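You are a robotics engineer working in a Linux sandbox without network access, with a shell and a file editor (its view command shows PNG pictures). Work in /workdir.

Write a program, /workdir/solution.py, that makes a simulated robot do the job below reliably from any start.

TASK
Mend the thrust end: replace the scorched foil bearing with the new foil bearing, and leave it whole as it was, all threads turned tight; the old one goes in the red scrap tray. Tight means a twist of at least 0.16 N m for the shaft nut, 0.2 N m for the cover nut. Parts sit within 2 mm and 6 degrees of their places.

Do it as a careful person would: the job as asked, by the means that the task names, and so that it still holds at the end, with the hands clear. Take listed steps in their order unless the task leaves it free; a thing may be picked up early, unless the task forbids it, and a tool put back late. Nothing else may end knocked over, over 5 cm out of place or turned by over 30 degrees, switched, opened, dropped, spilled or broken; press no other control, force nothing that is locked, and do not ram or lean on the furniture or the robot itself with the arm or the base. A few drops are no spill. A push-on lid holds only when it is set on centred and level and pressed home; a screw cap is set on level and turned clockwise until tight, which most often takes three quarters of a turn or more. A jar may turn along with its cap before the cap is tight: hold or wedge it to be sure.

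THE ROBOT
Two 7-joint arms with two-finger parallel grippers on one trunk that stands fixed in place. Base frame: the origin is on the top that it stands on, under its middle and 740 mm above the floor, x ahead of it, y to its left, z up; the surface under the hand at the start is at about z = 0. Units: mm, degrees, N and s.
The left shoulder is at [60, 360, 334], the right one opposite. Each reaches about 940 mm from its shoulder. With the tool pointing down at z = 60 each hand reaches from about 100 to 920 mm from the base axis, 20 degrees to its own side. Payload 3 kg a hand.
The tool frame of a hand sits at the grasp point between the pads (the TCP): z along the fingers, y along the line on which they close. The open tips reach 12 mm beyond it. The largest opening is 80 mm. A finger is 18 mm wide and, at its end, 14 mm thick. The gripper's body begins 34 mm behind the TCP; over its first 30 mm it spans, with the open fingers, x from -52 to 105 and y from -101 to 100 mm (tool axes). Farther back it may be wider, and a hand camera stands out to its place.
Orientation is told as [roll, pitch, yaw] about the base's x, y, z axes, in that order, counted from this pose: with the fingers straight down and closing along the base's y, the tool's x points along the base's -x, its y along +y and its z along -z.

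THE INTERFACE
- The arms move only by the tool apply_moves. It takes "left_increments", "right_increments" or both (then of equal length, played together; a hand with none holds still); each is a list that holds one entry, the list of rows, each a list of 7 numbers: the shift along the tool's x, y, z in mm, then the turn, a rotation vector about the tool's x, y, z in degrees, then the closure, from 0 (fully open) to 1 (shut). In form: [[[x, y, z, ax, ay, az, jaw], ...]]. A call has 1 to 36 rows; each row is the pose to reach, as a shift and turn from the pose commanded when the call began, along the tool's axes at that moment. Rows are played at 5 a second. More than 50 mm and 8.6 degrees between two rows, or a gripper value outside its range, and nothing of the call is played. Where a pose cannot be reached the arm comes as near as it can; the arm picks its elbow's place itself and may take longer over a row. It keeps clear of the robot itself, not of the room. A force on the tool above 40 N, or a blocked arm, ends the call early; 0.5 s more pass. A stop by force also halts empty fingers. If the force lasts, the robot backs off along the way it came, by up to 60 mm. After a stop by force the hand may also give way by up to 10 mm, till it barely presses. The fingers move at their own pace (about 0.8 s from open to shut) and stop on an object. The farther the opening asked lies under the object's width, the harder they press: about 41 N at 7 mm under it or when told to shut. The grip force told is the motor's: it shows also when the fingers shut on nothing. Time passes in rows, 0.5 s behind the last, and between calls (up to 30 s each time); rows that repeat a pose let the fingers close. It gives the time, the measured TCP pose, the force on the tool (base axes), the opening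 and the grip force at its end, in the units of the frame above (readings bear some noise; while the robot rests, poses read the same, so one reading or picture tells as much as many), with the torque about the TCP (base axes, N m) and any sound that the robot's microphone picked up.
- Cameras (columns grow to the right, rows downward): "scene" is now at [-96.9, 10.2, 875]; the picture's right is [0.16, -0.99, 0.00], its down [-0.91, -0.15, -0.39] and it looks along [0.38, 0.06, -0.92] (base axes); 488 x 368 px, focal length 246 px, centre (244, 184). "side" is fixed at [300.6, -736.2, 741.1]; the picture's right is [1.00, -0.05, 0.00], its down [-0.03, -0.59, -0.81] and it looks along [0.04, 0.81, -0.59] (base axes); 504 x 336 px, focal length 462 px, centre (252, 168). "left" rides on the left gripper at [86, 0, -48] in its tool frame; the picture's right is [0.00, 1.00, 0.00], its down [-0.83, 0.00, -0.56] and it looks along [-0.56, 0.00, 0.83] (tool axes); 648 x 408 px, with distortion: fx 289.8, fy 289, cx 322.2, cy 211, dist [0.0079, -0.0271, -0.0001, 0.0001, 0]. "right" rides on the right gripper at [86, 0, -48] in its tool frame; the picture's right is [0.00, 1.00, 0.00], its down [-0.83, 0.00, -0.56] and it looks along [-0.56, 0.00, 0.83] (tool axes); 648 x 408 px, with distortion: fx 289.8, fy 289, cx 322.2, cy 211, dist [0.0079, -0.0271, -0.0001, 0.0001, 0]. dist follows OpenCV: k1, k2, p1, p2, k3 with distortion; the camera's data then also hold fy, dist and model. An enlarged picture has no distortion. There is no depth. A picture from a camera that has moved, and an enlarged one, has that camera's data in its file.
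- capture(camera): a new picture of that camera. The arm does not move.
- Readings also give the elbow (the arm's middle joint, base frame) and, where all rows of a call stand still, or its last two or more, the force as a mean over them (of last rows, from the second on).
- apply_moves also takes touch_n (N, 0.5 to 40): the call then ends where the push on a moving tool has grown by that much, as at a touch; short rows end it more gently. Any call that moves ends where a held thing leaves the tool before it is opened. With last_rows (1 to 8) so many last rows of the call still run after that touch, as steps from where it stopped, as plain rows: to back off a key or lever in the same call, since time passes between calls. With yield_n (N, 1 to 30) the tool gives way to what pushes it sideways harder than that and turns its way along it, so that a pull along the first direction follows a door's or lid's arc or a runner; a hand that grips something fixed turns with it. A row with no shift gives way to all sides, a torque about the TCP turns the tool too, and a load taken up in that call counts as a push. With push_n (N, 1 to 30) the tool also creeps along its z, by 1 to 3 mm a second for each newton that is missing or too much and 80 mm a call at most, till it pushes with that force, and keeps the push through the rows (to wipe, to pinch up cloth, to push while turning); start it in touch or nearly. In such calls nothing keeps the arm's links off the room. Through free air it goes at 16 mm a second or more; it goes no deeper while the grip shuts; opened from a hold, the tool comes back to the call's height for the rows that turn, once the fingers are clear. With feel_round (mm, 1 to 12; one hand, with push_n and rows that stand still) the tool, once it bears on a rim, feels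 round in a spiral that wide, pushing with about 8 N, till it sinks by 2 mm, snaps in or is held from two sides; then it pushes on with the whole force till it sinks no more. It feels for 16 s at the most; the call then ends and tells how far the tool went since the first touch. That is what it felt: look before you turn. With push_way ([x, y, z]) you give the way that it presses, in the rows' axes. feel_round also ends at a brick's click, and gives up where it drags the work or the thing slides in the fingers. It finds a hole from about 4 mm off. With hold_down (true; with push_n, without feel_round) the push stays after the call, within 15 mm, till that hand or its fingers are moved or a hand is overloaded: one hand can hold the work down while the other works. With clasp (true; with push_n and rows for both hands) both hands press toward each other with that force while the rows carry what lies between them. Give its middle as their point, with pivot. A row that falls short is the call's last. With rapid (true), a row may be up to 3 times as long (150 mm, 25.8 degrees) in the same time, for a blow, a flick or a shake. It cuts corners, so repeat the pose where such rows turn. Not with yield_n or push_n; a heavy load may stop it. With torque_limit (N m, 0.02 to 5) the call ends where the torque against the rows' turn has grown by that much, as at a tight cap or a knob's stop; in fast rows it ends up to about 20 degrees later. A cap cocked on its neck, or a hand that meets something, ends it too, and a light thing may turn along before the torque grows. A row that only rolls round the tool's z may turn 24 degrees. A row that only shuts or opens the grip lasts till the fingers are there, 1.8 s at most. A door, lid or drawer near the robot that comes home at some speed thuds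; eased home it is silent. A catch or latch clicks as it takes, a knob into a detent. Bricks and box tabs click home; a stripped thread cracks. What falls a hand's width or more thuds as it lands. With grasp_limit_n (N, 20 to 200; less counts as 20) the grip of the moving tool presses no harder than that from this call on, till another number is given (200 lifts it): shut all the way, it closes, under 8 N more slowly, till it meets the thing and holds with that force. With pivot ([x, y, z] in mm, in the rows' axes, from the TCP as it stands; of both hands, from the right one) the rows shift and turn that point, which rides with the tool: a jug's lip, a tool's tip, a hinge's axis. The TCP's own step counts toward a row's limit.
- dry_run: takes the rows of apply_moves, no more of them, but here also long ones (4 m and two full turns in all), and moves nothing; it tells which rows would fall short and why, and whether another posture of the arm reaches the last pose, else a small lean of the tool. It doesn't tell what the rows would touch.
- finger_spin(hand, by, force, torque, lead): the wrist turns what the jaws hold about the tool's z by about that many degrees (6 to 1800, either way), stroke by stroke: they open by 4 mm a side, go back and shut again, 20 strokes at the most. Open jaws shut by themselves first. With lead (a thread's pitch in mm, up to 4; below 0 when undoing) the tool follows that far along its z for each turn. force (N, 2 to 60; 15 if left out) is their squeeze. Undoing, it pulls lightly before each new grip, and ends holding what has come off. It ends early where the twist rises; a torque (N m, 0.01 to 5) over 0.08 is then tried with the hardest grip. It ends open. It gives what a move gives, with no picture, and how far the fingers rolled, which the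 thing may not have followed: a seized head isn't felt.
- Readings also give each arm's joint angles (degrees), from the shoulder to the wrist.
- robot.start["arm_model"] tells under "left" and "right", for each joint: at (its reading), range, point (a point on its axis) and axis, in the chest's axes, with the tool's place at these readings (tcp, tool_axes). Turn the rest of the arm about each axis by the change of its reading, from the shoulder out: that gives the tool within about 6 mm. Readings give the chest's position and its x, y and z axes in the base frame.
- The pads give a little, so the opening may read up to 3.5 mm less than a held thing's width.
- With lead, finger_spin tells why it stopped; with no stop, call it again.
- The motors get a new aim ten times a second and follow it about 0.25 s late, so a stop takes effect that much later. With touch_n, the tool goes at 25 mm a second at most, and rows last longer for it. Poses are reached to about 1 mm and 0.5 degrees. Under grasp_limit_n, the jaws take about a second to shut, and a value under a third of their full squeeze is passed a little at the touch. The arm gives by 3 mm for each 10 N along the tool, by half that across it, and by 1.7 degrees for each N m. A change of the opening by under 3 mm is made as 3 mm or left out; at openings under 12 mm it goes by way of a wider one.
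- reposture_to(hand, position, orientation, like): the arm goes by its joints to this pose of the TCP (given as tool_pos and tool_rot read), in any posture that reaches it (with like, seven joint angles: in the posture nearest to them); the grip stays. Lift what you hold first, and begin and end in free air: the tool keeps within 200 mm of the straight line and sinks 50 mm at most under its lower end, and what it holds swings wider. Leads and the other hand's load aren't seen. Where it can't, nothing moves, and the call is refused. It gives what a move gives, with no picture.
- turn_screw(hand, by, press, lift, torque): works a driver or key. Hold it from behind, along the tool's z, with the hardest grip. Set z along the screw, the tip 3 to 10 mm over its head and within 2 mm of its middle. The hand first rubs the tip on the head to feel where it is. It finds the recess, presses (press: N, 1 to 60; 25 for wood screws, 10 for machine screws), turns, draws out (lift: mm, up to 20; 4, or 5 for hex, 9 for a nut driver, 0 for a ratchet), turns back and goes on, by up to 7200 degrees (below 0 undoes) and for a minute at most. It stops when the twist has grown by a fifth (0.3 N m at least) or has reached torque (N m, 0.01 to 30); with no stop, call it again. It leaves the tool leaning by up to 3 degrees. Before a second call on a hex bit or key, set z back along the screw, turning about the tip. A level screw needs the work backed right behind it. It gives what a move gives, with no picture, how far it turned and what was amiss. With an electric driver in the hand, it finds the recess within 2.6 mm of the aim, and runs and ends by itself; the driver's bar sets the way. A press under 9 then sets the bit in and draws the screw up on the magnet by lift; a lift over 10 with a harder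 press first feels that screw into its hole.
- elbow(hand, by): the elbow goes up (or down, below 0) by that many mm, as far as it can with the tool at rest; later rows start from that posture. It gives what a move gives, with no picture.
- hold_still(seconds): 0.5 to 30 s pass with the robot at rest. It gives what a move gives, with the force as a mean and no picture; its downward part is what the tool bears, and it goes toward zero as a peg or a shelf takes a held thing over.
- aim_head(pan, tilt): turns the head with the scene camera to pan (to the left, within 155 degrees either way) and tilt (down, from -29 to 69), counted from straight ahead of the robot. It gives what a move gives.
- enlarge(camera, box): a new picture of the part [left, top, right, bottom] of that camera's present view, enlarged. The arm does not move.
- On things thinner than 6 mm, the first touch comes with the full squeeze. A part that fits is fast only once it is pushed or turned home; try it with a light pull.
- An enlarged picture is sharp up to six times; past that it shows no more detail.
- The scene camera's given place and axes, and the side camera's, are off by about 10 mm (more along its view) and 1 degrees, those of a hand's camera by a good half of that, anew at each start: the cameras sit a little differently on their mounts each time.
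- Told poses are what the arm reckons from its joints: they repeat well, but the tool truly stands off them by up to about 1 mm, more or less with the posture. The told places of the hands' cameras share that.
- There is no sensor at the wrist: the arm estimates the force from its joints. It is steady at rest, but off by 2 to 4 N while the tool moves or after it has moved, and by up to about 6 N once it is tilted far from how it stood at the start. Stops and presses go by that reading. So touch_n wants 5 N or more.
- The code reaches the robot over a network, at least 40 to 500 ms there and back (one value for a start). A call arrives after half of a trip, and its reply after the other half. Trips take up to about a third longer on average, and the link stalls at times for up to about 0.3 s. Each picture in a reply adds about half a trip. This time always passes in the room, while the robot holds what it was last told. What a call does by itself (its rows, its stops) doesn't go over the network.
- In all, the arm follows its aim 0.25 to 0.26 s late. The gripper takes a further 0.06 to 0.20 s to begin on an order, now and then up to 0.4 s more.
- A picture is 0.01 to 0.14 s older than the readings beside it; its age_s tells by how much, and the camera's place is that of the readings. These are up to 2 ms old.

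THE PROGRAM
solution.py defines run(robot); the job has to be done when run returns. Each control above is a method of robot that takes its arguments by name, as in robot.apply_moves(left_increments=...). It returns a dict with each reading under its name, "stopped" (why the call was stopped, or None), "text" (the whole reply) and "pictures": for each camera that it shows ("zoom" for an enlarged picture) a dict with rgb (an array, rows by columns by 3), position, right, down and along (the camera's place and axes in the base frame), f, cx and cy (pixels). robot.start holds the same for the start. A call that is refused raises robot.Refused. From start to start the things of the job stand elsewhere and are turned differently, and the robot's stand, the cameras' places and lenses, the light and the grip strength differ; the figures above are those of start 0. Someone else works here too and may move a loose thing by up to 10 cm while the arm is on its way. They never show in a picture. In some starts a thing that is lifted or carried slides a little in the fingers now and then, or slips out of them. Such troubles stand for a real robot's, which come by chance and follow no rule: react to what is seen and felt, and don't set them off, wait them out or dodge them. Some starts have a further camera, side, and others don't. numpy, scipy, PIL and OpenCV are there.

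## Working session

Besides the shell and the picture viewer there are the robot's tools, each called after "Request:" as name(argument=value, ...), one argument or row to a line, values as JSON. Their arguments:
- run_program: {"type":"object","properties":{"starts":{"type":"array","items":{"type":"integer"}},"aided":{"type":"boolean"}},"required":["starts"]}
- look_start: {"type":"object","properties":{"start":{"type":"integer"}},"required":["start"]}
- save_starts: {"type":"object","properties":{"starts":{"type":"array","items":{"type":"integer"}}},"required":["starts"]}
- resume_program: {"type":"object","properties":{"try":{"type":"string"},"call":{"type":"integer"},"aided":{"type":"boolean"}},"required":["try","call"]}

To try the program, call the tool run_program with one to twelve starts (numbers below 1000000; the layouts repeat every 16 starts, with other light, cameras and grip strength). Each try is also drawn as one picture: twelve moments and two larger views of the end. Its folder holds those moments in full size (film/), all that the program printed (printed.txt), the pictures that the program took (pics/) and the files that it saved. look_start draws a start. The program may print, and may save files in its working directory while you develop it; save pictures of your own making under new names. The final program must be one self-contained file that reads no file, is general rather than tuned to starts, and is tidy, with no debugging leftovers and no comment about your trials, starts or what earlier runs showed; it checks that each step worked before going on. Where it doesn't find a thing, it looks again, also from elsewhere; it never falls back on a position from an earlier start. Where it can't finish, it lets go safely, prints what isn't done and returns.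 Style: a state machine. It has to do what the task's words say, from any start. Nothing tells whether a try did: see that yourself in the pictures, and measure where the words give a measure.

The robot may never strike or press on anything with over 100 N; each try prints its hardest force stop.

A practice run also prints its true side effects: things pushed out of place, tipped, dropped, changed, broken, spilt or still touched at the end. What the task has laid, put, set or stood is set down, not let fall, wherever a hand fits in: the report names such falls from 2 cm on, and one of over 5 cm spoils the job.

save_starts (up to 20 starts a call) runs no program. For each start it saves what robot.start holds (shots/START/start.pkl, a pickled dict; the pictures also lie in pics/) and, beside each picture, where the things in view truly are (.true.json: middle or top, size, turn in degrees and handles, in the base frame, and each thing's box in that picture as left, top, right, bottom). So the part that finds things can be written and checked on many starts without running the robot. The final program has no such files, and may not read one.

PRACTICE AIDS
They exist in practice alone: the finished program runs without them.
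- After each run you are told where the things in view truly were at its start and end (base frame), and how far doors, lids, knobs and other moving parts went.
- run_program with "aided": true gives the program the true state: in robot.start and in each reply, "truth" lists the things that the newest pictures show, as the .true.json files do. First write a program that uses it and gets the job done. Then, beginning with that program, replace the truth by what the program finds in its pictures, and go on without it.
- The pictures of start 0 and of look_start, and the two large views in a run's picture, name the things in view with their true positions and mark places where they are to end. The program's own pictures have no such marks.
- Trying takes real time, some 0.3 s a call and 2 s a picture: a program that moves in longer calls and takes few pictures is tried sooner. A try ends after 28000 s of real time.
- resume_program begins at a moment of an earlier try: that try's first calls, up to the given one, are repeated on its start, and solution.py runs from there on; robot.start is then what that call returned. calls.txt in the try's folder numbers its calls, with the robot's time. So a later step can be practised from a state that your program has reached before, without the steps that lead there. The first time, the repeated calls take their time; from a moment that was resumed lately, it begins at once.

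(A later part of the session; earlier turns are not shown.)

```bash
            if state is not State.RECOVER:
                self.resume = state if state in (State.SURVEY, State.CALIBRATE, State.MAP) else State.PLAN
            self.troubles[state, self.part] += 1
            return State.RECOVER if self.troubles[state, self.part] < MOST_TROUBLES else State.GIVE_UP

    # ---- states: finding things

    def survey(self):
        self.use(self.right)
        self.look_round(len(SURVEY_POSES))
        self.cover_places = spot(self.views, COVER, HOUSING_TOP)
        if not self.cover_places:
            raise Trouble("the thrust end is not in sight")
        return State.CALIBRATE

    def calibrate(self):
        if not self.cover_places:
            return State.SURVEY
        arm, place = self.arm, self.cover_places.pop(0)
        self.room.survey(self.views)
        self.travel(pose_at(place + 220 * UP, arm.middle_yaw(place)))
        frame, score = fit([arm.look(place + 60 * UP, 110)], COVER, Frame(place, turn(-90 * UP)), [28, 28, 0, 0, 0, 90])
        if score < FAIR_MATCH:
            raise Trouble("what was spotted is not the cover")
        fixture = frame @ Frame(-self.cover.seat)
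        features = [(part.shape, Frame(part.seat)) for part in (self.cover, *self.nuts)]
        self.room.fixture = self.calibrate_on(fixture, features, 135, 85)
        for part in self.strip_order:
            part.frame = self.seat_of(part)
        self.views = [view.remounted(arm.mount) for view in self.views]
        return State.MAP

    def map(self):
        if self.troubles[State.MAP, None]:
            self.look_round(2)
        self.room.tray = self.tray_in(self.views)
        if self.room.tray is None:
            raise Trouble("the red scrap tray is not in sight")
        for place in spot(self.views, NEW_BEARING):
            frame, score = fit(self.showing(self.views, place), NEW_BEARING, Frame(place), [10, 10, 0, 0, 0, 0])
            if score > FAIR_MATCH:
                self.new.frame, self.new.status = frame, LOOSE
                self.room.survey(self.views)
                return State.PLAN
        raise Trouble("the new bearing is not in sight")

    def search(self):
        part, arm = self.part, self.use(self.right)
        arm.set_opening(part.opening)
        place, seat = part.frame.place * [1, 1, 0], self.seat_of(part)
        if gap(place, seat.place) < 40:
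            self.travel(pose_at((*seat.place[:2], 230), arm.middle_yaw(seat.place)))
            reach = (part.entry - part.seat[2]) / 2
            if self.see_on_post(part, part.seat[2] + reach, reach + 3):
                return State.PLAN
        near = [pose_at(place + 280 * UP + 90 * direction(yaw + 180), yaw)
                for yaw in arm.middle_yaw(place) + np.array([0.0, 120, -120])]
        for pose in near + SURVEY_POSES + FURTHER_POSES:
            if arm.reaches(self.room.route(arm, pose)):
                self.travel(pose)
                if self.pick_out(part, arm.look()):
                    return State.PLAN
        raise Trouble("it is nowhere to be seen")

    def plan(self):
        stripping = self.old.status in ON_POST
        for self.part in self.room.parts:
            if self.part.status == LOST:
                return State.SEARCH
            if self.part.status == HELD:
                if self.part is self.old:
                    return State.SCRAP
                return State.STOW if stripping or self.arm is self.left or self.is_askew(self.part) else State.SEAT
        if stripping:
            for self.part in self.strip_order:
                if self.part.status in ON_POST:
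                    return State.UNSCREW if self.part.twist else State.LIFT_OFF
                if gap(self.part.frame.place, self.room.fixture.place) < HOUSING_RADIUS + 10:
                    return State.FETCH
        for self.part in (self.old, *self.build_order):
            if self.part.status == LOOSE:
                return State.FETCH
            if self.part.status == PERCHED:
                return State.TIGHTEN if self.part.twist else State.LIFT_OFF
        return State.INSPECT

    # ---- states: taking apart

    def unscrew(self):
        nut, arm = self.part, self.use(self.right)
        first, last = self.straddle(nut, 1)
        lead, rise = (last - first) / 360 * THREAD_PITCH, np.inf
        for _ in range(MOST_STROKES):
            foot = nut.frame.place[2]
            arm.roll(0, last, arm.aim[2] + lead)
            if not arm.holds(nut):
                raise Trouble(f"the fingers shut to {arm.width:.0f} mm")
            if (foot + lead > nut.rest - 0.6 or rise < 0.3 * lead) and self.pulls_free(nut):
                self.draw_off(nut, Frame((*nut.frame.place[:2], arm.pose[2] - nut.grip)))
                return State.PLAN
            arm.roll(nut.opening, first, foot + lead + nut.grip)
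            rise = self.measure_nut(nut, foot + lead) - foot
        raise Trouble("it does not come off")

    def lift_off(self):
        part, arm = self.part, self.use(self.right)
        place = part.frame.outward(part.grip * UP)
        poses = np.array([pose_at(place, yaw) for yaw in self.yaws_on_post(part)])
        pose = self.room.choose(arm, poses, 0, part.opening, FIXTURE_TOP)
        if pose is None:
            raise Trouble("the hand can't get at it")
        arm.set_opening(part.opening)
        self.travel(at_height(pose, max(pose[2] + 25, SHAFT_TOP + 22)))
        self.see_on_post(part, part.frame.place[2], 3, must=True)
        self.shut_on(part, at_height(pose, part.frame.place[2] + part.grip))
        self.draw_off(part, part.frame)
        return State.PLAN

    def stow(self):
        part, arm = self.part, self.arm
        shared = self.arms if arm is self.left or part is self.old else [arm]
        for _, place in zip(range(12), self.room.free_spots(part, shared)):
            poses = self.placings(part, place, arm.stances(place)[:, 3])
            pose = self.room.choose(arm, poses, 0, part.opening, tries=3)
            if pose is not None:
                self.travel(at_height(pose, pose[2] + 90))
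                if self.room.is_bare(arm.look(), place, part):
                    self.set_down(part, place)
                    return State.PLAN
        raise Trouble("there is no free place for it")

    def scrap(self):
        part, arm, room = self.part, self.arm, self.room
        for _ in range(4):
            tray = room.tray
            places = tray.outward(lattice([-25, 0, 25], [-22, 0, 22], [TRAY_FLOOR]))
            options = [(self.placings(part, place, arm.stances(place)[::2, 3], lean), gap(place, tray.place) + abs(lean))
                       for place in places for lean in (0, 8, 16)]
            poses = np.vstack([poses for poses, _ in options])
            costs = np.concatenate([np.full(len(poses), cost) for poses, cost in options])
            pose = room.choose(arm, poses, costs, part.width + 8, tries=60)
            if pose is None:
                self.scrapper = self.left if arm is self.right else self.right
                return State.STOW
            self.travel(at_height(pose, pose[2] + 90))
            room.tray = self.tray_in([arm.look()], tray)
            if room.tray is None:
                room.tray = tray
                self.find_tray_again()
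            elif gap(room.tray.place, tray.place) < 3 and abs(room.tray.yaw - tray.yaw) < 4:
                self.check_grip(part)
                self.lower_and_let_go(part, pose, part.width + 8, 16)
                return State.PLAN
        raise Trouble("the tray does not stay in its place")

    # ---- states: building up

    def fetch(self):
        part = self.part
        first = self.scrapper if part is self.old else self.right
        for arm in (first, self.left if first is self.right else self.right):
            self.use(arm).set_opening(part.opening)
            pose = self.grasp_pose(part)
            if pose is not None:
                break
        else:
            raise Trouble("neither hand can get at it")
        if not arm.calibrated:
            part.frame = self.calibrate_on(part.frame, [(part.shape, Frame((0, 0, 0)))], part.shape.height, 70)
        views, planned = [], part.frame
        for height, span in ((90, 14), (25, 4)):
            self.travel(pose_at(part.frame.outward((part.grip + height) * UP), pose[3], pose[4:]))
            views.append(arm.look(part.frame.outward(part.shape.height * UP), part.shape.radius + span + 10))
            if not self.see_loose(part, views, span):
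                return State.PLAN
            if gap(part.frame.place, planned.place) > 8:
                return State.FETCH
        pose = pose_at(part.frame.outward(part.grip * UP), pose[3], pose[4:])
        arm.move(at_height(pose, arm.aim[2]))
        self.shut_on(part, pose)
        self.take_up(part, part.frame)
        arm.slide_to(arm.aim[2] + 15, 5)
        return State.PLAN

    def seat(self):
        part, arm = self.part, self.arm
        place = np.array([*self.seat_of(part).place[:2], part.rest])
        pose = self.room.choose(arm, self.placings(part, place, self.yaws_on_post(part)), 0, part.opening, FIXTURE_TOP)
        if pose is None:
            raise Trouble("the hand can't bring it to its post")
        self.travel(at_height(pose, pose[2] + max(part.entry, SHAFT_TOP) - part.rest + 16))
        self.check_grip(part)
        if self.is_askew(part):
            return State.STOW
        yaw = (arm.tool @ part.in_hand).yaw
        yaws = np.array([pose[3]]) if part.shape.is_round else self.yaws_on_post(part)
        poses = self.placings(part, place, yaws)
        pose = poses[abs(poses[:, 3] - arm.aim[3]).argmin()]
        arm.move(at_height(pose, arm.aim[2]), at_height(pose, pose[2] + part.entry - part.rest + 5))
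        if (abs(arm.pose - arm.aim) > PLAY).any() or gap(arm.aim, pose) > 0.3:
            arm.move(at_height(pose, arm.aim[2]))
        self.push_home(part, pose[2])
        arm.set_opening(part.opening)
        arm.load, part.status, part.frame = None, PERCHED, Frame(place, self.room.fixture.axes)
        if not part.twist:
            arm.slide_to(arm.aim[2] + 25, 8)
        self.see_on_post(part, part.rest + 2, 6, must=True)
        if part.frame.place[2] > part.rest + 2.5:
            raise Trouble(f"it stands {part.frame.place[2] - part.rest:.1f} mm too high")
        return State.PLAN

    def tighten(self):
        nut, arm = self.part, self.use(self.right)
        first, last = self.straddle(nut, -1)
        lead, stalls = (first - last) / 360 * THREAD_PITCH, 0
        for _ in range(MOST_STROKES):
            foot = nut.frame.place[2]
            press = 2.0 if foot > nut.rest - 1.5 else 0.0
            arm.roll(0, last, arm.aim[2] - lead - press)
            twist = arm.twist
            if not arm.holds(nut):
                raise Trouble(f"the fingers shut to {arm.width:.0f} mm")
            arm.roll(nut.opening, first, max(foot - lead, nut.seat[2]) + nut.grip)
            twist -= arm.twist
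            stalls = stalls + 1 if foot - self.measure_nut(nut, foot - lead) < 0.5 * lead else 0
            if stalls and nut.frame.place[2] < nut.seat[2] + 1.5 and (twist > nut.twist or stalls > 2):
                nut.status = HOME
                return State.PLAN
            if stalls > 3:
                print(f"the {nut.name} does not go down its thread")
                self.troubles[State.TIGHTEN, nut] += 1
                return State.UNSCREW if self.troubles[State.TIGHTEN, nut] < MOST_TROUBLES else State.GIVE_UP
        raise Trouble("it does not get tight")

    def inspect(self):
        arm, place = self.use(self.right), self.room.fixture.place
        self.part = None
        self.travel(pose_at(place + 240 * UP, self.room.fixture.yaw + 90))
        view = arm.look(place + 130 * UP, 80)
        for part in (self.cover, *self.nuts):
            frame, score = fit([view], part.shape, self.seat_of(part), [0, 1.2, 5, 0, 0, 0], arm.tool.axes)
            if score < FAIR_MATCH or abs(frame.place[2] - part.seat[2]) > 2:
                self.part = part
                raise Trouble("it is not seen in its seat")
        return State.RETIRE

    # ---- states: trouble and ending

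    def recover(self):
        arm, part = self.arm, self.part
        arm.read(self.robot.hold_still(seconds=0.5))
        if arm.load is None or not arm.holds(arm.load):
            if arm.load is not None:
                part.frame, arm.load = Frame(arm.tool.place, part.frame.axes), None
            if part is not None:
                part.status = LOST
                arm.set_opening(min(max(part.opening, arm.width + 6), WIDEST))
        self.rise()
        return self.resume

    def give_up(self):
        if self.arm.load is not None and self.arm.holds(self.arm.load):
            self.part = self.arm.load
            self.stow()
        return State.RETIRE

    def retire(self):
        undone = [f"the {part.name} is {part.status}" for part in self.build_order if part.status != HOME]
        if self.old.status != SCRAPPED:
            undone.insert(0, f"the {self.old.name} is {self.old.status}")
        print("Not done: " + "; ".join(undone) + "." if undone else "The bearing is replaced and all threads are tight.")
        arm = self.arm
        if arm.load is not None and arm.holds(arm.load):
            arm.feel_down(arm.load.grip - 5, 2.5)
        arm.load = None
        arm.set_opening(min(max(arm.opening, arm.width + 8), WIDEST))
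        self.rise(60)
        return State.DONE

    # ---- getting about

    def use(self, arm):
        """Make this the working arm, with the other one parked out of its way."""
        other = self.left if arm is self.right else self.right
        if not other.parked:
            self.arm = other
            self.travel(other.rest)
        self.arm, arm.parked, other.parked = arm, False, True
        return arm

    def travel(self, pose):
        self.arm.move(*self.room.route(self.arm, pose))

    def rise(self, more=0.0):
        arm = self.arm
        arm.slide_to(max(self.room.clear_heights(arm, arm.aim[None])[0] + more, arm.aim[2] + 1), 12)

    def seat_of(self, part):
        return self.room.fixture @ Frame(part.seat)

    def yaws_on_post(self, part):
        """The yaws at which a part is brought to its post or taken from it."""
        middle = self.arm.middle_yaw(self.seat_of(part).place)
        if part.twist:
            return middle + np.arange(ROLL_RANGE, 0, -30)
        sidesteps = [0] if part is self.cover else [-STUD_SIDESTEP, STUD_SIDESTEP]
        yaws = self.room.fixture.yaw + lattice(180.0 * np.arange(-2, 4), sidesteps).sum(1)
        return yaws[abs(yaws - middle) < ROLL_RANGE]

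    def placings(self, part, place, yaws, lean=0):
        """Tool poses that put the held part on a place, at each of the yaws, leaning towards the shoulder."""
        tilt = turn(lean * direction(self.arm.azimuth(place) - 90))
        place = place + part.shape.radius * np.sin(np.radians(lean)) * UP
        return np.array([pose_of(Frame(place, tilt @ turn(yaw * UP)) @ part.in_hand.inverse(), yaw) for yaw in yaws])

    def grasp_pose(self, part):
        """The best way to take a loose part: from straight above, else with the hand pitched."""
        for pitches in ((0,), (-12, 12, -22, 22, -32, 32)):
            poses = self.arm.stances(part.frame.outward(part.grip * UP), pitches)
            costs = gap(poses[:, 4:], (0, 0))
            if not part.shape.is_round:
                costs += abs((poses[:, 3] - part.frame.yaw + 90) % 180 - 90)
            pose = self.room.choose(self.arm, poses, costs, part.opening, part.frame.place[2], without=part)
            if pose is not None:
                return pose
        return None

    # ---- looking

    def look_round(self, count):
        """Add wide views from the next outlooks."""
        arm = self.arm
        for pose in self.outlooks[:count]:
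            if arm.reaches(self.room.route(arm, pose)):
                self.travel(pose)
                self.views.append(arm.look())
        self.outlooks = self.outlooks[count:] + self.outlooks[:count]

    def calibrate_on(self, anchor, features, top, radius):
        """Calibrate the hand's camera on things that stand round `anchor`; returns where that truly is."""
        arm, views = self.arm, []
        middle, target = arm.middle_yaw(anchor.place), anchor.outward(top * UP)
        for yaw, aside, height in ((130, 0, 120), (60, 45, 75), (0, 0, 135), (-60, -45, 75), (-130, 0, 100), (-20, 25, 60)):
            pose = pose_at(anchor.outward((aside, 0, top + height)), middle + yaw)
            pose[2] = max(pose[2], self.room.clear_heights(arm, pose[None])[0])
            if arm.reaches(self.room.route(arm, pose)):
                self.travel(pose)
                views.append(arm.look(target, radius))
        mount, anchor, miss = calibrate(views, anchor, features, arm.mount)
        if miss > 0.4:
            raise Trouble("the views from the hand do not agree")
        arm.mount, arm.calibrated = mount, True
        return anchor

    @staticmethod
    def showing(views, place):
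        """The two nearest views that show a place."""
        return sorted(views, key=lambda view: (not view.shows(place, 20), view.pixel_size(place)))[:2]

    def tray_in(self, views, last=None):
        """The tray's frame as these views show it, or None."""
        guesses = [(last, [8, 8, 0, 0, 0, 8])] if last else []
        guesses += [(Frame(place), [40, 40, 0, 0, 0, 90]) for place in spot(views, TRAY, count=2)]
        for guess, span in guesses:
            frame, score = fit(self.showing(views, guess.place), TRAY, guess, span)
            if score > FAIR_MATCH:
                return frame
        return None

    def find_tray_again(self):
        for _ in self.outlooks:
            self.look_round(1)
            tray = self.tray_in(self.views[-1:])
            if tray is not None:
                self.room.tray = tray
                return
        raise Trouble("the red scrap tray is not in sight")

    def see_on_post(self, part, foot, reach, must=False):
        """Look for a part on its post within `reach` of a height, and note how it sits there."""
        frame = self.room.fixture @ Frame((*part.seat[:2], foot))
        view = self.arm.look(frame.outward(part.shape.height * UP), part.shape.radius + reach + 4)
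        frame, score = fit([view], part.shape, frame, [0, 1.2, reach, 0, 0, 0], self.arm.tool.axes)
        if score < FAIR_MATCH:
            if must:
                raise Trouble("it is not seen on its post")
            return False
        part.frame = self.room.fixture @ Frame((*part.seat[:2], frame.place[2]))
        part.status = PERCHED if part.twist or frame.place[2] > part.seat[2] + 1.6 else HOME
        return True

    def measure_nut(self, nut, foot):
        self.see_on_post(nut, foot, 3, must=True)
        return nut.frame.place[2]

    def see_loose(self, part, views, span):
        """Note where the views show a loose part within `span` of its place; it is lost if they don't."""
        spin = 0 if part.shape.is_round else span
        frame, score = fit(views[-1:], part.shape, part.frame, [span, span, 0, 0, 0, spin])
        if score < FAIR_MATCH:
            print(f"the {part.name} is not where it was")
            part.status = LOST
            return False
        part.frame = frame
        in_tray = (abs(self.room.tray.inward(frame.place)[:2]) < TRAY_HALF - 10).all()
        part.status = SCRAPPED if part is self.old and in_tray else LOOSE
        return True

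    def pick_out(self, part, view):
        """Look closely at each place where a wide view hints at a lost part. True if it is found."""
        room, fixture = self.room, self.room.fixture
        free = np.ones(BENCH_SHAPE, bool)
        for other in room.parts:
            if other.status == LOOSE or (other.status in ON_POST and other.shape is part.shape):
                free &= gap(CELLS, other.frame.place) > 18
        on_housing = gap(CELLS, fixture.place) < HOUSING_RADIUS
        on_plate = (abs(fixture.inward(CELLS)[..., :2]) < PLATE_HALF).all(-1)
        in_tray = (abs(room.tray.inward(CELLS)[..., :2]) < TRAY_HALF).all(-1)
        supports = [(0, ~on_plate & ~in_tray), (TRAY_FLOOR, in_tray), (PLATE_TOP, on_plate & ~on_housing),
                    (HOUSING_TOP, on_housing)]
        if self.cover.status == HOME:
            supports.append((self.nuts[0].seat[2], on_housing))
        for support, where in supports:
            for place in spot([view], part.shape, support, free & where, 2):
                close = self.arm.look(place + part.shape.height * UP, part.shape.radius + 20)
                spin = 0 if part.shape.is_round else 90
                frame, score = fit([close], part.shape, Frame(place), [14, 14, 0, 0, 0, spin])
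                if score > 1.4 * FAIR_MATCH:
                    part.frame = frame
                    return self.see_loose(part, [close], 2)
        return False

    def check_grip(self, part):
        """See how the part sits in the fingers now."""
        arm = self.arm
        guess = arm.tool @ part.in_hand
        view = arm.look(guess.outward(part.shape.height * UP), part.shape.radius + 8)
        span = [4, 0.5, 6, 0, 10, 0 if part.shape.is_round else 6]
        frame, score = fit([view], part.shape, guess, span, arm.tool.axes)
        if score < FAIR_MATCH or not arm.holds(part):
            raise Trouble("it is not seen in the fingers")
        if Frame((0, 0, 0), guess.axes.T @ frame.axes).tilt < 2:
            frame, _ = fit([view], part.shape, guess, np.array(span) * [1, 1, 1, 1, 0, 1], arm.tool.axes)
        part.in_hand = arm.tool.inverse() @ frame

    @staticmethod
    def is_askew(part):
        return Frame((0, 0, 0), TOOL_DOWN @ part.in_hand.axes).tilt > 6

    # ---- handling

    def shut_on(self, part, pose):
        """Go down round the part from right above it, and grip it."""
        arm = self.arm
        if arm.feel_down(pose[2], 2.5):
            raise Trouble("the fingers met something on the way down")
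        arm.set_opening(0)
        if not arm.holds(part):
            raise Trouble(f"the fingers shut to {arm.width:.0f} mm")

    def take_up(self, part, frame):
        """Note that the gripped part, last seen at `frame`, goes with the hand from now on."""
        arm = self.arm
        yaw = arm.pose[3] if part.shape.is_round else frame.yaw + 180 * np.round((arm.pose[3] - frame.yaw) / 180)
        part.in_hand = arm.tool.inverse() @ Frame(frame.place, turn(yaw * UP))
        part.status, arm.load = HELD, part

    def draw_off(self, part, frame):
        """Pull a gripped part up its post until it is clear."""
        arm = self.arm
        self.take_up(part, frame)
        top = arm.aim[2] + max(part.entry, SHAFT_TOP) - frame.place[2] + 8
        if part is self.old:
            arm.slide_to(arm.aim[2] + 20)
        arm.slide_to(top, 5)
        if not arm.holds(part):
            raise Trouble("it stayed behind")

    def straddle(self, nut, sense):
        """Put the open fingers round a nut; returns the yaws between which to turn it (1: off, -1: on)."""
        arm, place = self.arm, nut.frame.outward(nut.grip * UP)
        middle = arm.middle_yaw(place)
        if gap(arm.aim, place) > 3 or arm.aim[2] > place[2] + 8:
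            arm.set_opening(nut.opening)
            self.travel(pose_at(place + 25 * UP, middle - 0.6 * sense * ROLL_RANGE))
            self.see_on_post(nut, nut.frame.place[2], 4, must=True)
            place = nut.frame.outward(nut.grip * UP)
            arm.move(pose_at(place + 23 * UP, arm.aim[3]))
            if arm.feel_down(place[2], 2.5):
                raise Trouble("the fingers met something on the way down")
        else:
            arm.move(pose_at(place, arm.aim[3]))
        ends = []
        for way in (-sense, sense):
            yaws = (middle + way * angle for angle in np.arange(ROLL_RANGE, 0, -30))
            ends.append(next((yaw for yaw in yaws if arm.reaches([pose_at(place, yaw)])), middle))
        if ends[0] == ends[1]:
            raise Trouble("the wrist can't turn there")
        arm.roll(nut.opening, ends[0], place[2])
        return ends

    def pulls_free(self, nut):
        """Try the gripped nut with a light pull."""
        arm = self.arm
        z, force = arm.aim[2], arm.force[2]
        arm.slide_to(z + 4.5)
        if force - arm.force[2] < 6.5 and arm.pose[2] > z + 2 and arm.holds(nut):
            return True
        arm.slide_to(z)
        return False

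    def push_home(self, part, z):
        """Lower the held part on its post until the tool is at height z and bears on it."""
        arm = self.arm
        for _ in range(3):
            touched = arm.feel_down(z - 6)
            if arm.pose[2] < z + 2:
                if not touched:
                    raise Trouble("it met nothing on its post")
                return
            arm.play([arm.aim] * 2, push_n=12, feel_round=3)
            if arm.pose[2] < z + 2:
                return
        raise Trouble(f"it catches {arm.pose[2] - z:.0f} mm above its seat")

    def set_down(self, part, place):
        yaw = self.arm.aim[3]
        self.check_grip(part)
        poses = self.placings(part, place, np.array([yaw]))
        self.lower_and_let_go(part, poses[0], part.opening, 8)

    def lower_and_let_go(self, part, pose, opening, feel):
        """Stand the held part down at a pose, feeling for the last `feel` mm, and see where it stays."""
        arm = self.arm
        arm.move(at_height(pose, arm.aim[2]), at_height(pose, pose[2] + feel))
        if not arm.feel_down(pose[2] - 12):
            raise Trouble("it met nothing to stand on")
        frame = arm.tool @ part.in_hand
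        arm.set_opening(opening)
        floor = TRAY_FLOOR if gap(frame.place, self.room.tray.place) < TRAY_HALF[0] else 0
        arm.load, part.status, part.frame = None, LOOSE, Frame((*frame.place[:2], floor), turn(frame.yaw * UP))
        arm.slide_to(arm.aim[2] + 50, 15)
        self.see_loose(part, [arm.look(part.frame.outward(part.shape.height * UP), part.shape.radius + 20)], 10)


def run(robot):
    Job(robot).run()
EOF
cd .. && cat > tail.py <<'EOF'


# ---- development only: logging
import pickle as _pickle, re as _re, time as _time, traceback as _tb
np.set_printoptions(precision=2, suppress=True, linewidth=200)
_LOG = open("log.txt", "w"); _T = {}
def _log(*a):
    print(*a, file=_LOG, flush=True)
class _Proxy:
    def __init__(s, robot):
        s._r = robot; s.start = robot.start; s.Refused = robot.Refused; s.n = 0; s.t = 0; s.job = None
        for t in robot.start.get("truth", []): _log("T0", t)
    def __getattr__(s, name):
        f = getattr(s._r, name)
        def call(**k):
            s.n += 1
            try: r = f(**k)
            except s.Refused as e:
                _log(s.n, name, "REFUSED", str(e)[:200]); raise
            h = "left" if "left_increments" in k or k.get("camera") == "left" else "right"
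            opts = {a: b for a, b in k.items() if "increments" not in a}
            rows = k.get(h + "_increments", [[]])[0]
            if name == "dry_run":
                _log(s.n, "dry", h[0], len(rows), "ok" if "every row" in r["text"] else r["text"][:200].replace("\n", " "))
            elif h + "_tool_pos" in r and name in ("apply_moves", "hold_still"):
                s.t = r["time_s"]
                ex = [l[:170] for l in r["text"].split("\n") if not _re.match(r"(time_s|left_|right_|chest|head pan|left joints|right joints|stops so far)", l)]
                _log(s.n, f"t={s.t}", h[0], f"n={len(rows)}", opts or "", "p", r[h + "_tool_pos"], r[h + "_tool_rot"], "F", r[h + "_contact_force"], "Tz", r[h + "_ft_torque"][2], "w", r[h + "_gripper_width"], "g", r[h + "_grip_force"], ex or "")
            else:
                _log(s.n, name, opts)
                part = s.job.part
                for t in r.get("truth", []):
                    _T[t["name"]] = t
                    if part and (part.name.split()[-1] in t["name"] and part.name.split()[-2:][0] in t["name"]):
                        _log("      truth", t["name"], t.get("centre"), t.get("foot_top_z"), "yaw", t["yaw"], "tilt", t.get("tilt"))
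            return r
        return call
_NAMES = {id(v): k for k, v in list(globals().items()) if isinstance(v, Shape)}
_fit = fit
def fit(views, shape, frame, span, axes=np.eye(3)):
    f, sc = _fit(views, shape, frame, span, axes)
    _log("      fit", _NAMES[id(shape)], f.place, f"yaw {f.yaw:.1f} tilt {f.tilt:.1f} score {sc:.2f} moved", (f.place - frame.place) @ axes, "span", list(span))
    return f, sc
_calibrate = calibrate
def calibrate(*a):
    m, f, miss = _calibrate(*a); _log("   CAL", m, f.place, f"{f.yaw:.2f} miss {miss:.2f}"); return m, f, miss
_move = Arm.move
def _mv(s, *g):
    _move(s, *g); _log("      err", s.pose - g[-1], "aim", s.aim - g[-1])
Arm.move = _mv
_step = Job.step
def _st(s, state):
    if state is not State.PLAN: _log("==", state.name, s.part.name if s.part else "", "t", s.robot.t, "real", round(_time.time() - s.t0))
    return _step(s, state)
Job.step = _st
_print = print
def print(*a, **k):
    _print(*a, **k)
    if "file" not in k: _log("!!", *a)
def run(robot):
    p = _Proxy(robot); job = p.job = Job(p); job.t0 = _time.time()
    try: job.run()
    except Exception:
        print(_tb.format_exc()[-900:])
    _print("t", p.t, "real", round(_time.time() - job.t0), "calls", p.n)
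    _pickle.dump(dict(bare=job.room.bare, unknown=job.room.unknown.astype(np.int16), mount=job.right.mount), open("room.pkl", "wb"))
EOF
cat > build.sh <<'EOF'
#!/bin/bash
cd /workdir
python - "$@" <<'PY'
import glob,sys
s="\n\n\n".join(open(f).read().strip("\n") for f in sorted(glob.glob("dev/src/*.py")))+"\n"
for extra in sys.argv[1:]:
    s+=open("dev/tail.py" if extra=="dev" else extra).read()
open("solution.py","w").write(s); compile(s,"solution.py","exec"); print(len(s.split("\n")),"lines")
PY
EOF
chmod +x build.sh; ./build.sh dev; python -m pyflakes ../solution.py 2>&1 | head
```

```text
1437 lines
python3.13: No module named pyflakes
```

Request:
run_program(
  starts=[0],
  aided=true,
)

```text
start 0: the program ran to its end; ended at 645 s after 358 calls; force stops 2, the hardest at 40 N; side effects: none; picture: runs/019_start0/film.png
truly, at the start (base frame, mm): new foil bearing middle [301.0, -140.0, 15.0], turned 56.0 degrees; thrust cover middle [260.0, -30.0, 110.0], turned -90.0 degrees; cover nut middle [260.0, 23.0, 135.0], turned -90.0 degrees; cover nut middle [260.0, -83.0, 135.0], turned -90.0 degrees; thrust scrap top [205.0, 213.0, 4.0], turned -76.0 degrees; leaflet middle [552.0, 11.0, 133.0], turned -92.0 degrees
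truly, at the end (base frame, mm): new foil bearing middle [260.0, -30.0, 69.0], turned 28.0 degrees; thrust runner middle [260.0, -30.0, 94.0], turned -104.0 degrees; thrust cover middle [341.0, -281.0, 40.0], turned -89.0 degrees; shaft nut middle [364.0, -32.0, 8.0], turned 150.0 degrees; cover nut middle [390.0, 50.0, 8.0], turned -109.0 degrees; cover nut middle [311.0, 109.0, 8.0], turned 148.0 degrees; scorched foil bearing middle [212.0, 209.0, 19.0], turned -148.0 degrees; thrust scrap top [205.0, 213.0, 4.0], turned -76.0 degrees
stow (shaft nut): the right arm stopped short: stopped in row 30 (right hand): the held thing left the tool; the commanded pose is now the measured one
lift_off (scorched bearing): the right arm stopped short: stopped in row 6 (right hand): the held thing left the tool; the commanded pose is now the measured one
lift_off (scorched bearing): it is not seen on its post
lift_off (scorched bearing): it is not seen on its post
lift_off (scorched bearing): it is not seen on its post
seat (new bearing): the right arm stopped short: stopped in row 1 (right hand): the force on the tool passed its limit at 40 N (the readings are from after the stop); the commanded pose is now the measured one
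seat (new bearing): it is not seen in the fingers
fetch (runner): the right arm stopped short: stopped in row 3 (right hand): the force on the tool passed its limit at 40 N (the readings are from after the stop); the commanded pose is now the measured one
fetch (shaft nut): neither hand can get at it
fetch (shaft nut): neither hand can get at it
fetch (shaft nut): neither hand can get at it
fetch (shaft nut): neither hand can get at it
fetch (shaft nut): neither hand can get at it
Not done: the shaft nut is lying loose; the cover is lying loose; the right cover nut is lying loose; the left cover nut is lying loose.
t 644.7 real 920 calls 358
```

```bash
cd /workdir/runs/019_start0; sed -n 1,150p log.txt | cut -c1-200 | grep -v "^T0" | grep -v "truth thrust\|truth cover" | head -130
```

```text
== SURVEY  t 0 real 0
1 t=7.0 l n=32  p [-80.5, 881.8, 500.2] [0.0, 0.1, 59.9] F [1.3, -0.2, 0.7] Tz -0.11 w 79.9 g 0.0 
      err [-0.59  0.18  0.2  -0.1  -0.09  0.05] aim [-0.15  0.04  0.05 -0.03 -0.02  0.01]
2 dry r 7 ok
3 t=9.5 r n=9  p [420.1, -299.9, 420.0] [0.0, 0.0, 0.0] F [0.7, 0.1, 0.3] Tz 0.01 w 79.9 g 0.1 
      err [ 0.1  0.1  0.   0.   0.  -0. ] aim [0.03 0.02 0.   0.   0.   0.  ]
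4 capture {'camera': 'right'}
5 dry r 11 ok
6 t=13.8 r n=18  p [420.1, -300.4, 420.2] [0.1, 0.0, 99.9] F [2.5, -0.8, 2.3] Tz 0.03 w 79.9 g 0.0 
      err [ 0.1  -0.4   0.2  -0.1  -0.02  0.1 ] aim [ 0.03 -0.1   0.05 -0.03 -0.    0.02]
7 capture {'camera': 'right'}
8 dry r 13 ok
9 t=17.7 r n=16  p [419.8, 59.8, 420.2] [-0.1, -0.1, -170.0] F [0.6, 0.9, 0.2] Tz 0.07 w 79.9 g 0.1 
      err [-0.2  -0.2   0.2  -0.    0.08  0.12] aim [-0.05 -0.05  0.05 -0.    0.02  0.03]
10 capture {'camera': 'right'}
11 dry r 20 ok
12 t=25.3 r n=34  p [380.5, 200.3, 420.3] [0.1, -0.3, -44.9] F [0.1, 0.0, 1.3] Tz 0.0 w 79.9 g 0.0 
      err [ 0.5   0.3   0.3   0.1  -0.14 -0.28] aim [ 0.12  0.07  0.07  0.03 -0.04 -0.07]
13 capture {'camera': 'right'}
== CALIBRATE  t 25.3 real 25
14 t=31.4 r n=24  p [249.5, -24.8, 290.0] [-0.2, 0.1, 105.4] F [1.8, -0.3, 0.8] Tz 0.01 w 79.9 g 0.1 
      err [-0.5   0.2   0.   -0.06 -0.04 -0.22] aim [-0.12  0.05  0.   -0.01 -0.01 -0.05]
15 enlarge {'camera': 'right', 'box': [92, 5, 552, 295]}
      fit COVER [265.69 -21.11  70.  ] yaw -89.6 tilt 0.0 score 0.48 moved [15.69  3.89  0.  ] span [28, 28, 0, 0, 0, 90]
16 dry r 13 ok
17 t=36.6 r n=21  p [265.9, -21.1, 255.0] [0.1, 0.1, -126.3] F [-1.4, 0.5, 0.4] Tz 0.06 w 79.9 g 0.2 
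      err [ 0.21  0.01  0.   -0.06  0.02 -0.14] aim [ 0.05  0.    0.   -0.02  0.01 -0.03]
18 enlarge {'camera': 'right', 'box': [112, 43, 530, 306]}
19 dry r 9 ok
20 t=40.1 r n=14  p [265.5, -65.4, 254.7] [0.3, 0.0, 163.8] F [1.4, -0.1, 0.3] Tz 0.05 w 79.9 g 0.0 
      err [-0.53  0.71 -0.3   0.04 -0.29  0.08] aim [-0.13  0.26 -0.07  0.01 -0.07  0.02]
21 enlarge {'camera': 'right', 'box': [55, 63, 459, 318]}
22 dry r 9 ok
23 t=43.4 r n=13  p [265.7, -21.4, 269.9] [0.2, 0.0, 103.6] F [1.7, 0.8, -0.2] Tz 0.0 w 79.9 g 0.1 
      err [ 0.01 -0.29 -0.1  -0.16 -0.05  0.19] aim [ 0.   -0.07 -0.02 -0.04 -0.01  0.05]
24 enlarge {'camera': 'right', 'box': [125, 41, 517, 288]}
25 dry r 9 ok
26 t=46.8 r n=13  p [265.4, 23.9, 255.1] [0.1, -0.1, 43.8] F [0.5, -0.4, -0.1] Tz -0.03 w 79.9 g 0.1 
      err [ 0.04  0.01  0.1   0.04  0.14 -0.  ] aim [ 0.01  0.    0.03  0.01  0.04 -0.  ]
27 enlarge {'camera': 'right', 'box': [34, 0, 496, 290]}
28 dry r 9 ok
29 t=50.3 r n=14  p [265.8, -20.6, 254.6] [0.1, 0.3, -26.1] F [0.2, 1.3, -0.6] Tz -0.02 w 79.9 g 0.1 
      err [ 0.11  0.51 -0.4   0.14  0.22  0.23] aim [ 0.03  0.13 -0.1   0.03  0.06  0.06]
30 enlarge {'camera': 'right', 'box': [111, 44, 530, 307]}
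31 dry r 12 ok
32 t=54.9 r n=19  p [265.6, -46.2, 210.2] [0.1, 0.1, 83.7] F [-0.7, -0.7, 0.8] Tz 0.01 w 79.9 g 0.0 
      err [-0.28 -0.09  0.2  -0.06 -0.09  0.11] aim [-0.07 -0.02  0.05 -0.02 -0.02  0.03]
33 enlarge {'camera': 'right', 'box': [88, 100, 565, 400]}
      fit COVER [250.11 -30.78  70.  ] yaw -89.6 tilt 0.0 score 0.38 moved [-15.59  -9.67   0.  ] span [18, 18, 0, 0, 0, 0]
      fit COVER_NUT [250.52 -84.3  128.  ] yaw -89.6 tilt 0.0 score 0.48 moved [-15.56 -10.19   0.  ] span [18, 18, 0, 0, 0, 0]
      fit COVER_NUT [249.46  22.81 128.  ] yaw -89.6 tilt 0.0 score 0.54 moved [-15.84  -9.09   0.  ] span [18, 18, 0, 0, 0, 0]
      fit COVER [255.12 -20.45  70.  ] yaw -89.6 tilt 0.0 score 0.37 moved [-10.57   0.65   0.  ] span [18, 18, 0, 0, 0, 0]
      fit COVER_NUT [255.68 -74.03 128.  ] yaw -89.6 tilt 0.0 score 0.52 moved [-10.4    0.08   0.  ] span [18, 18, 0, 0, 0, 0]
      fit COVER_NUT [254.14  33.55 128.  ] yaw -89.6 tilt 0.0 score 0.44 moved [-11.16   1.65   0.  ] span [18, 18, 0, 0, 0, 0]
      fit COVER [265.71 -21.87  70.  ] yaw -89.6 tilt 0.0 score 0.43 moved [ 0.02 -0.77  0.  ] span [18, 18, 0, 0, 0, 0]
      fit COVER_NUT [266.22 -75.6  128.  ] yaw -89.6 tilt 0.0 score 0.54 moved [ 0.13 -1.49  0.  ] span [18, 18, 0, 0, 0, 0]
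      fit COVER_NUT [265.13  31.88 128.  ] yaw -89.6 tilt 0.0 score 0.48 moved [-0.18 -0.01  0.  ] span [18, 18, 0, 0, 0, 0]
      fit COVER [270.09 -31.13  70.  ] yaw -89.6 tilt 0.0 score 0.35 moved [  4.39 -10.02   0.  ] span [18, 18, 0, 0, 0, 0]
      fit COVER_NUT [270.72 -84.95 128.  ] yaw -89.6 tilt 0.0 score 0.49 moved [  4.63 -10.84   0.  ] span [18, 18, 0, 0, 0, 0]
      fit COVER_NUT [269.74  22.77 128.  ] yaw -89.6 tilt 0.0 score 0.51 moved [ 4.44 -9.12  0.  ] span [18, 18, 0, 0, 0, 0]
      fit COVER [262.44 -39.37  70.  ] yaw -89.6 tilt 0.0 score 0.37 moved [ -3.26 -18.26   0.  ] span [18, 18, 0, 0, 0, 0]
      fit COVER_NUT [263.28 -93.2  128.  ] yaw -89.6 tilt 0.0 score 0.46 moved [ -2.8  -19.09   0.  ] span [18, 18, 0, 0, 0, 0]
      fit COVER_NUT [261.88  14.33 128.  ] yaw -89.6 tilt 0.0 score 0.55 moved [ -3.42 -17.56   0.  ] span [18, 18, 0, 0, 0, 0]
      fit COVER [267.37 -23.68  70.  ] yaw -89.6 tilt 0.0 score 0.37 moved [ 1.67 -2.57  0.  ] span [18, 18, 0, 0, 0, 0]
      fit COVER_NUT [267.79 -77.66 128.  ] yaw -89.6 tilt 0.0 score 0.49 moved [ 1.7  -3.56  0.  ] span [18, 18, 0, 0, 0, 0]
      fit COVER_NUT [266.73  30.54 128.  ] yaw -89.6 tilt 0.0 score 0.35 moved [ 1.42 -1.35  0.  ] span [18, 18, 0, 0, 0, 0]
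      fit COVER [259.78 -29.77  70.  ] yaw -90.1 tilt 0.0 score 0.40 moved [-0.05 -0.06  0.  ] span [2.5, 2.5, 0, 0, 0, 0]
      fit COVER_NUT [259.76 -82.77 128.  ] yaw -90.1 tilt 0.0 score 0.49 moved [ 0.03 -0.06  0.  ] span [2.5, 2.5, 0, 0, 0, 0]
      fit COVER_NUT [259.82  23.26 128.  ] yaw -90.1 tilt 0.0 score 0.56 moved [-0.11 -0.03  0.  ] span [2.5, 2.5, 0, 0, 0, 0]
      fit COVER [259.79 -29.71  70.  ] yaw -90.1 tilt 0.0 score 0.39 moved [-0.04 -0.    0.  ] span [2.5, 2.5, 0, 0, 0, 0]
      fit COVER_NUT [259.58 -82.57 128.  ] yaw -90.1 tilt 0.0 score 0.53 moved [-0.16  0.14  0.  ] span [2.5, 2.5, 0, 0, 0, 0]
      fit COVER_NUT [259.91  23.26 128.  ] yaw -90.1 tilt 0.0 score 0.47 moved [-0.02 -0.04  0.  ] span [2.5, 2.5, 0, 0, 0, 0]
      fit COVER [259.92 -29.81  70.  ] yaw -90.1 tilt 0.0 score 0.45 moved [ 0.09 -0.11  0.  ] span [2.5, 2.5, 0, 0, 0, 0]
      fit COVER_NUT [259.76 -82.87 128.  ] yaw -90.1 tilt 0.0 score 0.54 moved [ 0.03 -0.16  0.  ] span [2.5, 2.5, 0, 0, 0, 0]
      fit COVER_NUT [260.    23.39 128.  ] yaw -90.1 tilt 0.0 score 0.50 moved [0.07 0.1  0.  ] span [2.5, 2.5, 0, 0, 0, 0]
      fit COVER [259.87 -29.63  70.  ] yaw -90.1 tilt 0.0 score 0.37 moved [0.04 0.08 0.  ] span [2.5, 2.5, 0, 0, 0, 0]
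      fit COVER_NUT [259.77 -82.77 128.  ] yaw -90.1 tilt 0.0 score 0.52 moved [ 0.04 -0.06  0.  ] span [2.5, 2.5, 0, 0, 0, 0]
      fit COVER_NUT [259.93  23.72 128.  ] yaw -90.1 tilt 0.0 score 0.53 moved [0.01 0.43 0.  ] span [2.5, 2.5, 0, 0, 0, 0]
      fit COVER [259.91 -29.86  70.  ] yaw -90.1 tilt 0.0 score 0.40 moved [ 0.08 -0.15  0.  ] span [2.5, 2.5, 0, 0, 0, 0]
      fit COVER_NUT [259.78 -82.75 128.  ] yaw -90.1 tilt 0.0 score 0.48 moved [ 0.04 -0.04  0.  ] span [2.5, 2.5, 0, 0, 0, 0]
      fit COVER_NUT [260.08  23.38 128.  ] yaw -90.1 tilt 0.0 score 0.56 moved [0.15 0.08 0.  ] span [2.5, 2.5, 0, 0, 0, 0]
      fit COVER [259.83 -29.59  70.  ] yaw -90.1 tilt 0.0 score 0.44 moved [-0.01  0.12  0.  ] span [2.5, 2.5, 0, 0, 0, 0]
      fit COVER_NUT [259.74 -82.68 128.  ] yaw -90.1 tilt 0.0 score 0.53 moved [0.01 0.03 0.  ] span [2.5, 2.5, 0, 0, 0, 0]
      fit COVER_NUT [259.75  23.64 128.  ] yaw -90.1 tilt 0.0 score 0.37 moved [-0.17  0.35  0.  ] span [2.5, 2.5, 0, 0, 0, 0]
   CAL [ 7.28 -4.71 -1.31  0.24 -0.07  0.77] [259.84 -29.69   0.  ] -90.11 miss 0.07
== MAP  t 54.9 real 54
      fit TRAY [213.51 210.85   0.  ] yaw 13.2 tilt 0.0 score 0.33 moved [ 6.01 -4.15  0.  ] span [40, 40, 0, 0, 0, 90]
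      fit NEW_BEARING [ 302.21 -139.25    0.  ] yaw 0.0 tilt 0.0 score 0.53 moved [2.21 0.75 0.  ] span [10, 10, 0, 0, 0, 0]
== UNSCREW right cover nut t 54.9 real 55
34 t=59.5 r n=2  p [265.6, -46.2, 210.1] [0.1, 0.1, 83.7] F [-0.7, -0.5, 0.8] Tz 0.0 w 34.3 g 0.0 
35 t=63.1 r n=15  p [260.2, -82.8, 167.4] [0.2, 0.0, 9.4] F [0.9, -1.0, 0.6] Tz -0.03 w 34.3 g 0.0 
      err [ 0.47 -0.11 -0.1   0.15  0.2   0.03] aim [ 0.12 -0.03 -0.03  0.04  0.05  0.01]
36 enlarge {'camera': 'right', 'box': [216, 248, 393, 360]}
      fit COVER_NUT [259.75 -82.79 127.94] yaw -90.1 tilt 0.0 score 0.48 moved [ 0.   -0.09  0.06] span [0, 1.2, 4, 0, 0, 0]
37 t=64.3 r n=2  p [260.2, -82.6, 165.3] [0.2, 0.0, 9.4] F [1.1, -0.7, 0.9] Tz -0.01 w 34.3 g 0.0 
      err [ 0.47  0.09 -0.14  0.11  0.2   0.03] aim [ 0.12  0.02 -0.03  0.03  0.05  0.01]
38 t=66.8 r n=10 {'touch_n': 8} p [260.0, -83.0, 142.5] [0.2, 0.1, 9.4] F [1.4, 0.7, 0.7] Tz 0.07 w 34.3 g 0.1 
39 dry r 5 ok
40 dry r 16 ok
41 t=68.6 r n=5  p [260.1, -82.9, 142.5] [0.1, -0.1, -50.8] F [1.8, 2.7, 0.9] Tz -0.01 w 34.3 g 0.0 
42 t=72.4 r n=15  p [259.9, -83.1, 143.3] [0.2, 0.0, -110.7] F [1.9, -0.7, 1.5] Tz 0.02 w 25.2 g 41.7 
43 t=76.3 r n=15  p [260.0, -83.1, 143.3] [-0.1, -0.1, -50.8] F [1.1, -0.4, 0.0] Tz -0.01 w 34.0 g 0.1 
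44 enlarge {'camera': 'right', 'box': [197, 276, 405, 408]}
      fit COVER_NUT [259.7  -82.72 128.51] yaw -90.1 tilt 0.0 score 0.43 moved [ 0.   -0.04  0.26] span [0, 1.2, 3, 0, 0, 0]
45 t=80.3 r n=15  p [259.8, -82.9, 144.3] [-0.1, 0.0, -110.6] F [1.7, -0.6, 1.7] Tz -0.07 w 25.2 g 41.3 
46 t=84.0 r n=15  p [259.7, -82.9, 143.4] [0.1, 0.2, -50.9] F [1.4, 0.4, 1.4] Tz 0.04 w 34.0 g 0.0 
47 enlarge {'camera': 'right', 'box': [197, 276, 406, 408]}
      fit COVER_NUT [259.65 -82.76 129.3 ] yaw -90.1 tilt 0.0 score 0.44 moved [ 0.   -0.1   0.05] span [0, 1.2, 3, 0, 0, 0]
48 t=88.0 r n=15  p [260.0, -82.6, 144.2] [0.1, 0.0, -110.8] F [0.5, 1.0, -1.9] Tz -0.04 w 24.8 g 41.0 
49 t=91.8 r n=15  p [259.7, -83.1, 144.4] [-0.1, -0.1, -50.8] F [2.1, 0.0, -0.1] Tz 0.02 w 33.7 g 0.0 
50 enlarge {'camera': 'right', 'box': [197, 276, 406, 408]}
      fit COVER_NUT [259.73 -82.7  130.03] yaw -90.1 tilt 0.0 score 0.48 moved [-0.  -0.   0.1] span [0, 1.2, 3, 0, 0, 0]
51 t=96.0 r n=15  p [260.1, -82.9, 145.3] [-0.1, -0.1, -110.8] F [1.9, 0.3, 0.3] Tz -0.05 w 25.2 g 41.2 
52 t=99.8 r n=15  p [259.9, -83.2, 145.2] [0.1, -0.1, -50.8] F [0.4, -0.4, 1.4] Tz -0.01 w 34.0 g 0.0 
53 enlarge {'camera': 'right', 'box': [197, 276, 406, 408]}
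      fit COVER_NUT [259.73 -82.7  130.92] yaw -90.1 tilt 0.0 score 0.56 moved [ 0.   -0.01 -0.05] span [0, 1.2, 3, 0, 0, 0]
54 t=103.8 r n=15  p [259.9, -82.8, 146.0] [0.3, 0.0, -110.7] F [1.1, 2.1, 1.0] Tz -0.03 w 25.2 g 40.7 
55 t=107.5 r n=15  p [259.8, -82.9, 146.1] [0.1, -0.1, -51.0] F [2.2, 0.4, -1.0] Tz 0.02 w 34.0 g 0.0 
56 enlarge {'camera': 'right', 'box': [197, 276, 405, 408]}
      fit COVER_NUT [259.75 -82.68 131.83] yaw -90.1 tilt 0.0 score 0.56 moved [-0.    0.03 -0.08] span [0, 1.2, 3, 0, 0, 0]
57 t=111.9 r n=15  p [259.9, -82.6, 147.0] [0.1, -0.1, -110.7] F [1.3, 1.5, 0.3] Tz -0.08 w 24.8 g 41.3 
58 t=115.7 r n=15  p [259.6, -82.6, 146.6] [0.0, 0.0, -51.0] F [0.5, -1.6, -0.4] Tz 0.05 w 33.7 g 0.1 
59 enlarge {'camera': 'right', 'box': [196, 276, 405, 408]}
      fit COVER_NUT [259.65 -82.76 132.52] yaw -90.1 tilt 0.0 score 0.52 moved [ 0.   -0.11  0.14] span [0, 1.2, 3, 0, 0, 0]
60 t=120.8 r n=15  p [260.0, -82.4, 147.4] [-0.3, 0.0, -110.9] F [0.6, 0.9, 0.4] Tz 0.03 w 25.2 g 41.5 
61 t=125.3 r n=15  p [259.9, -82.9, 147.4] [0.1, 0.0, -50.7] F [0.9, 1.0, 0.5] Tz -0.04 w 34.0 g 0.2 
62 enlarge {'camera': 'right', 'box': [196, 276, 405, 408]}
      fit COVER_NUT [259.67 -82.75 133.67] yaw -90.1 tilt 0.0 score 0.55 moved [-0.   -0.08 -0.32] span [0, 1.2, 3, 0, 0, 0]
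```

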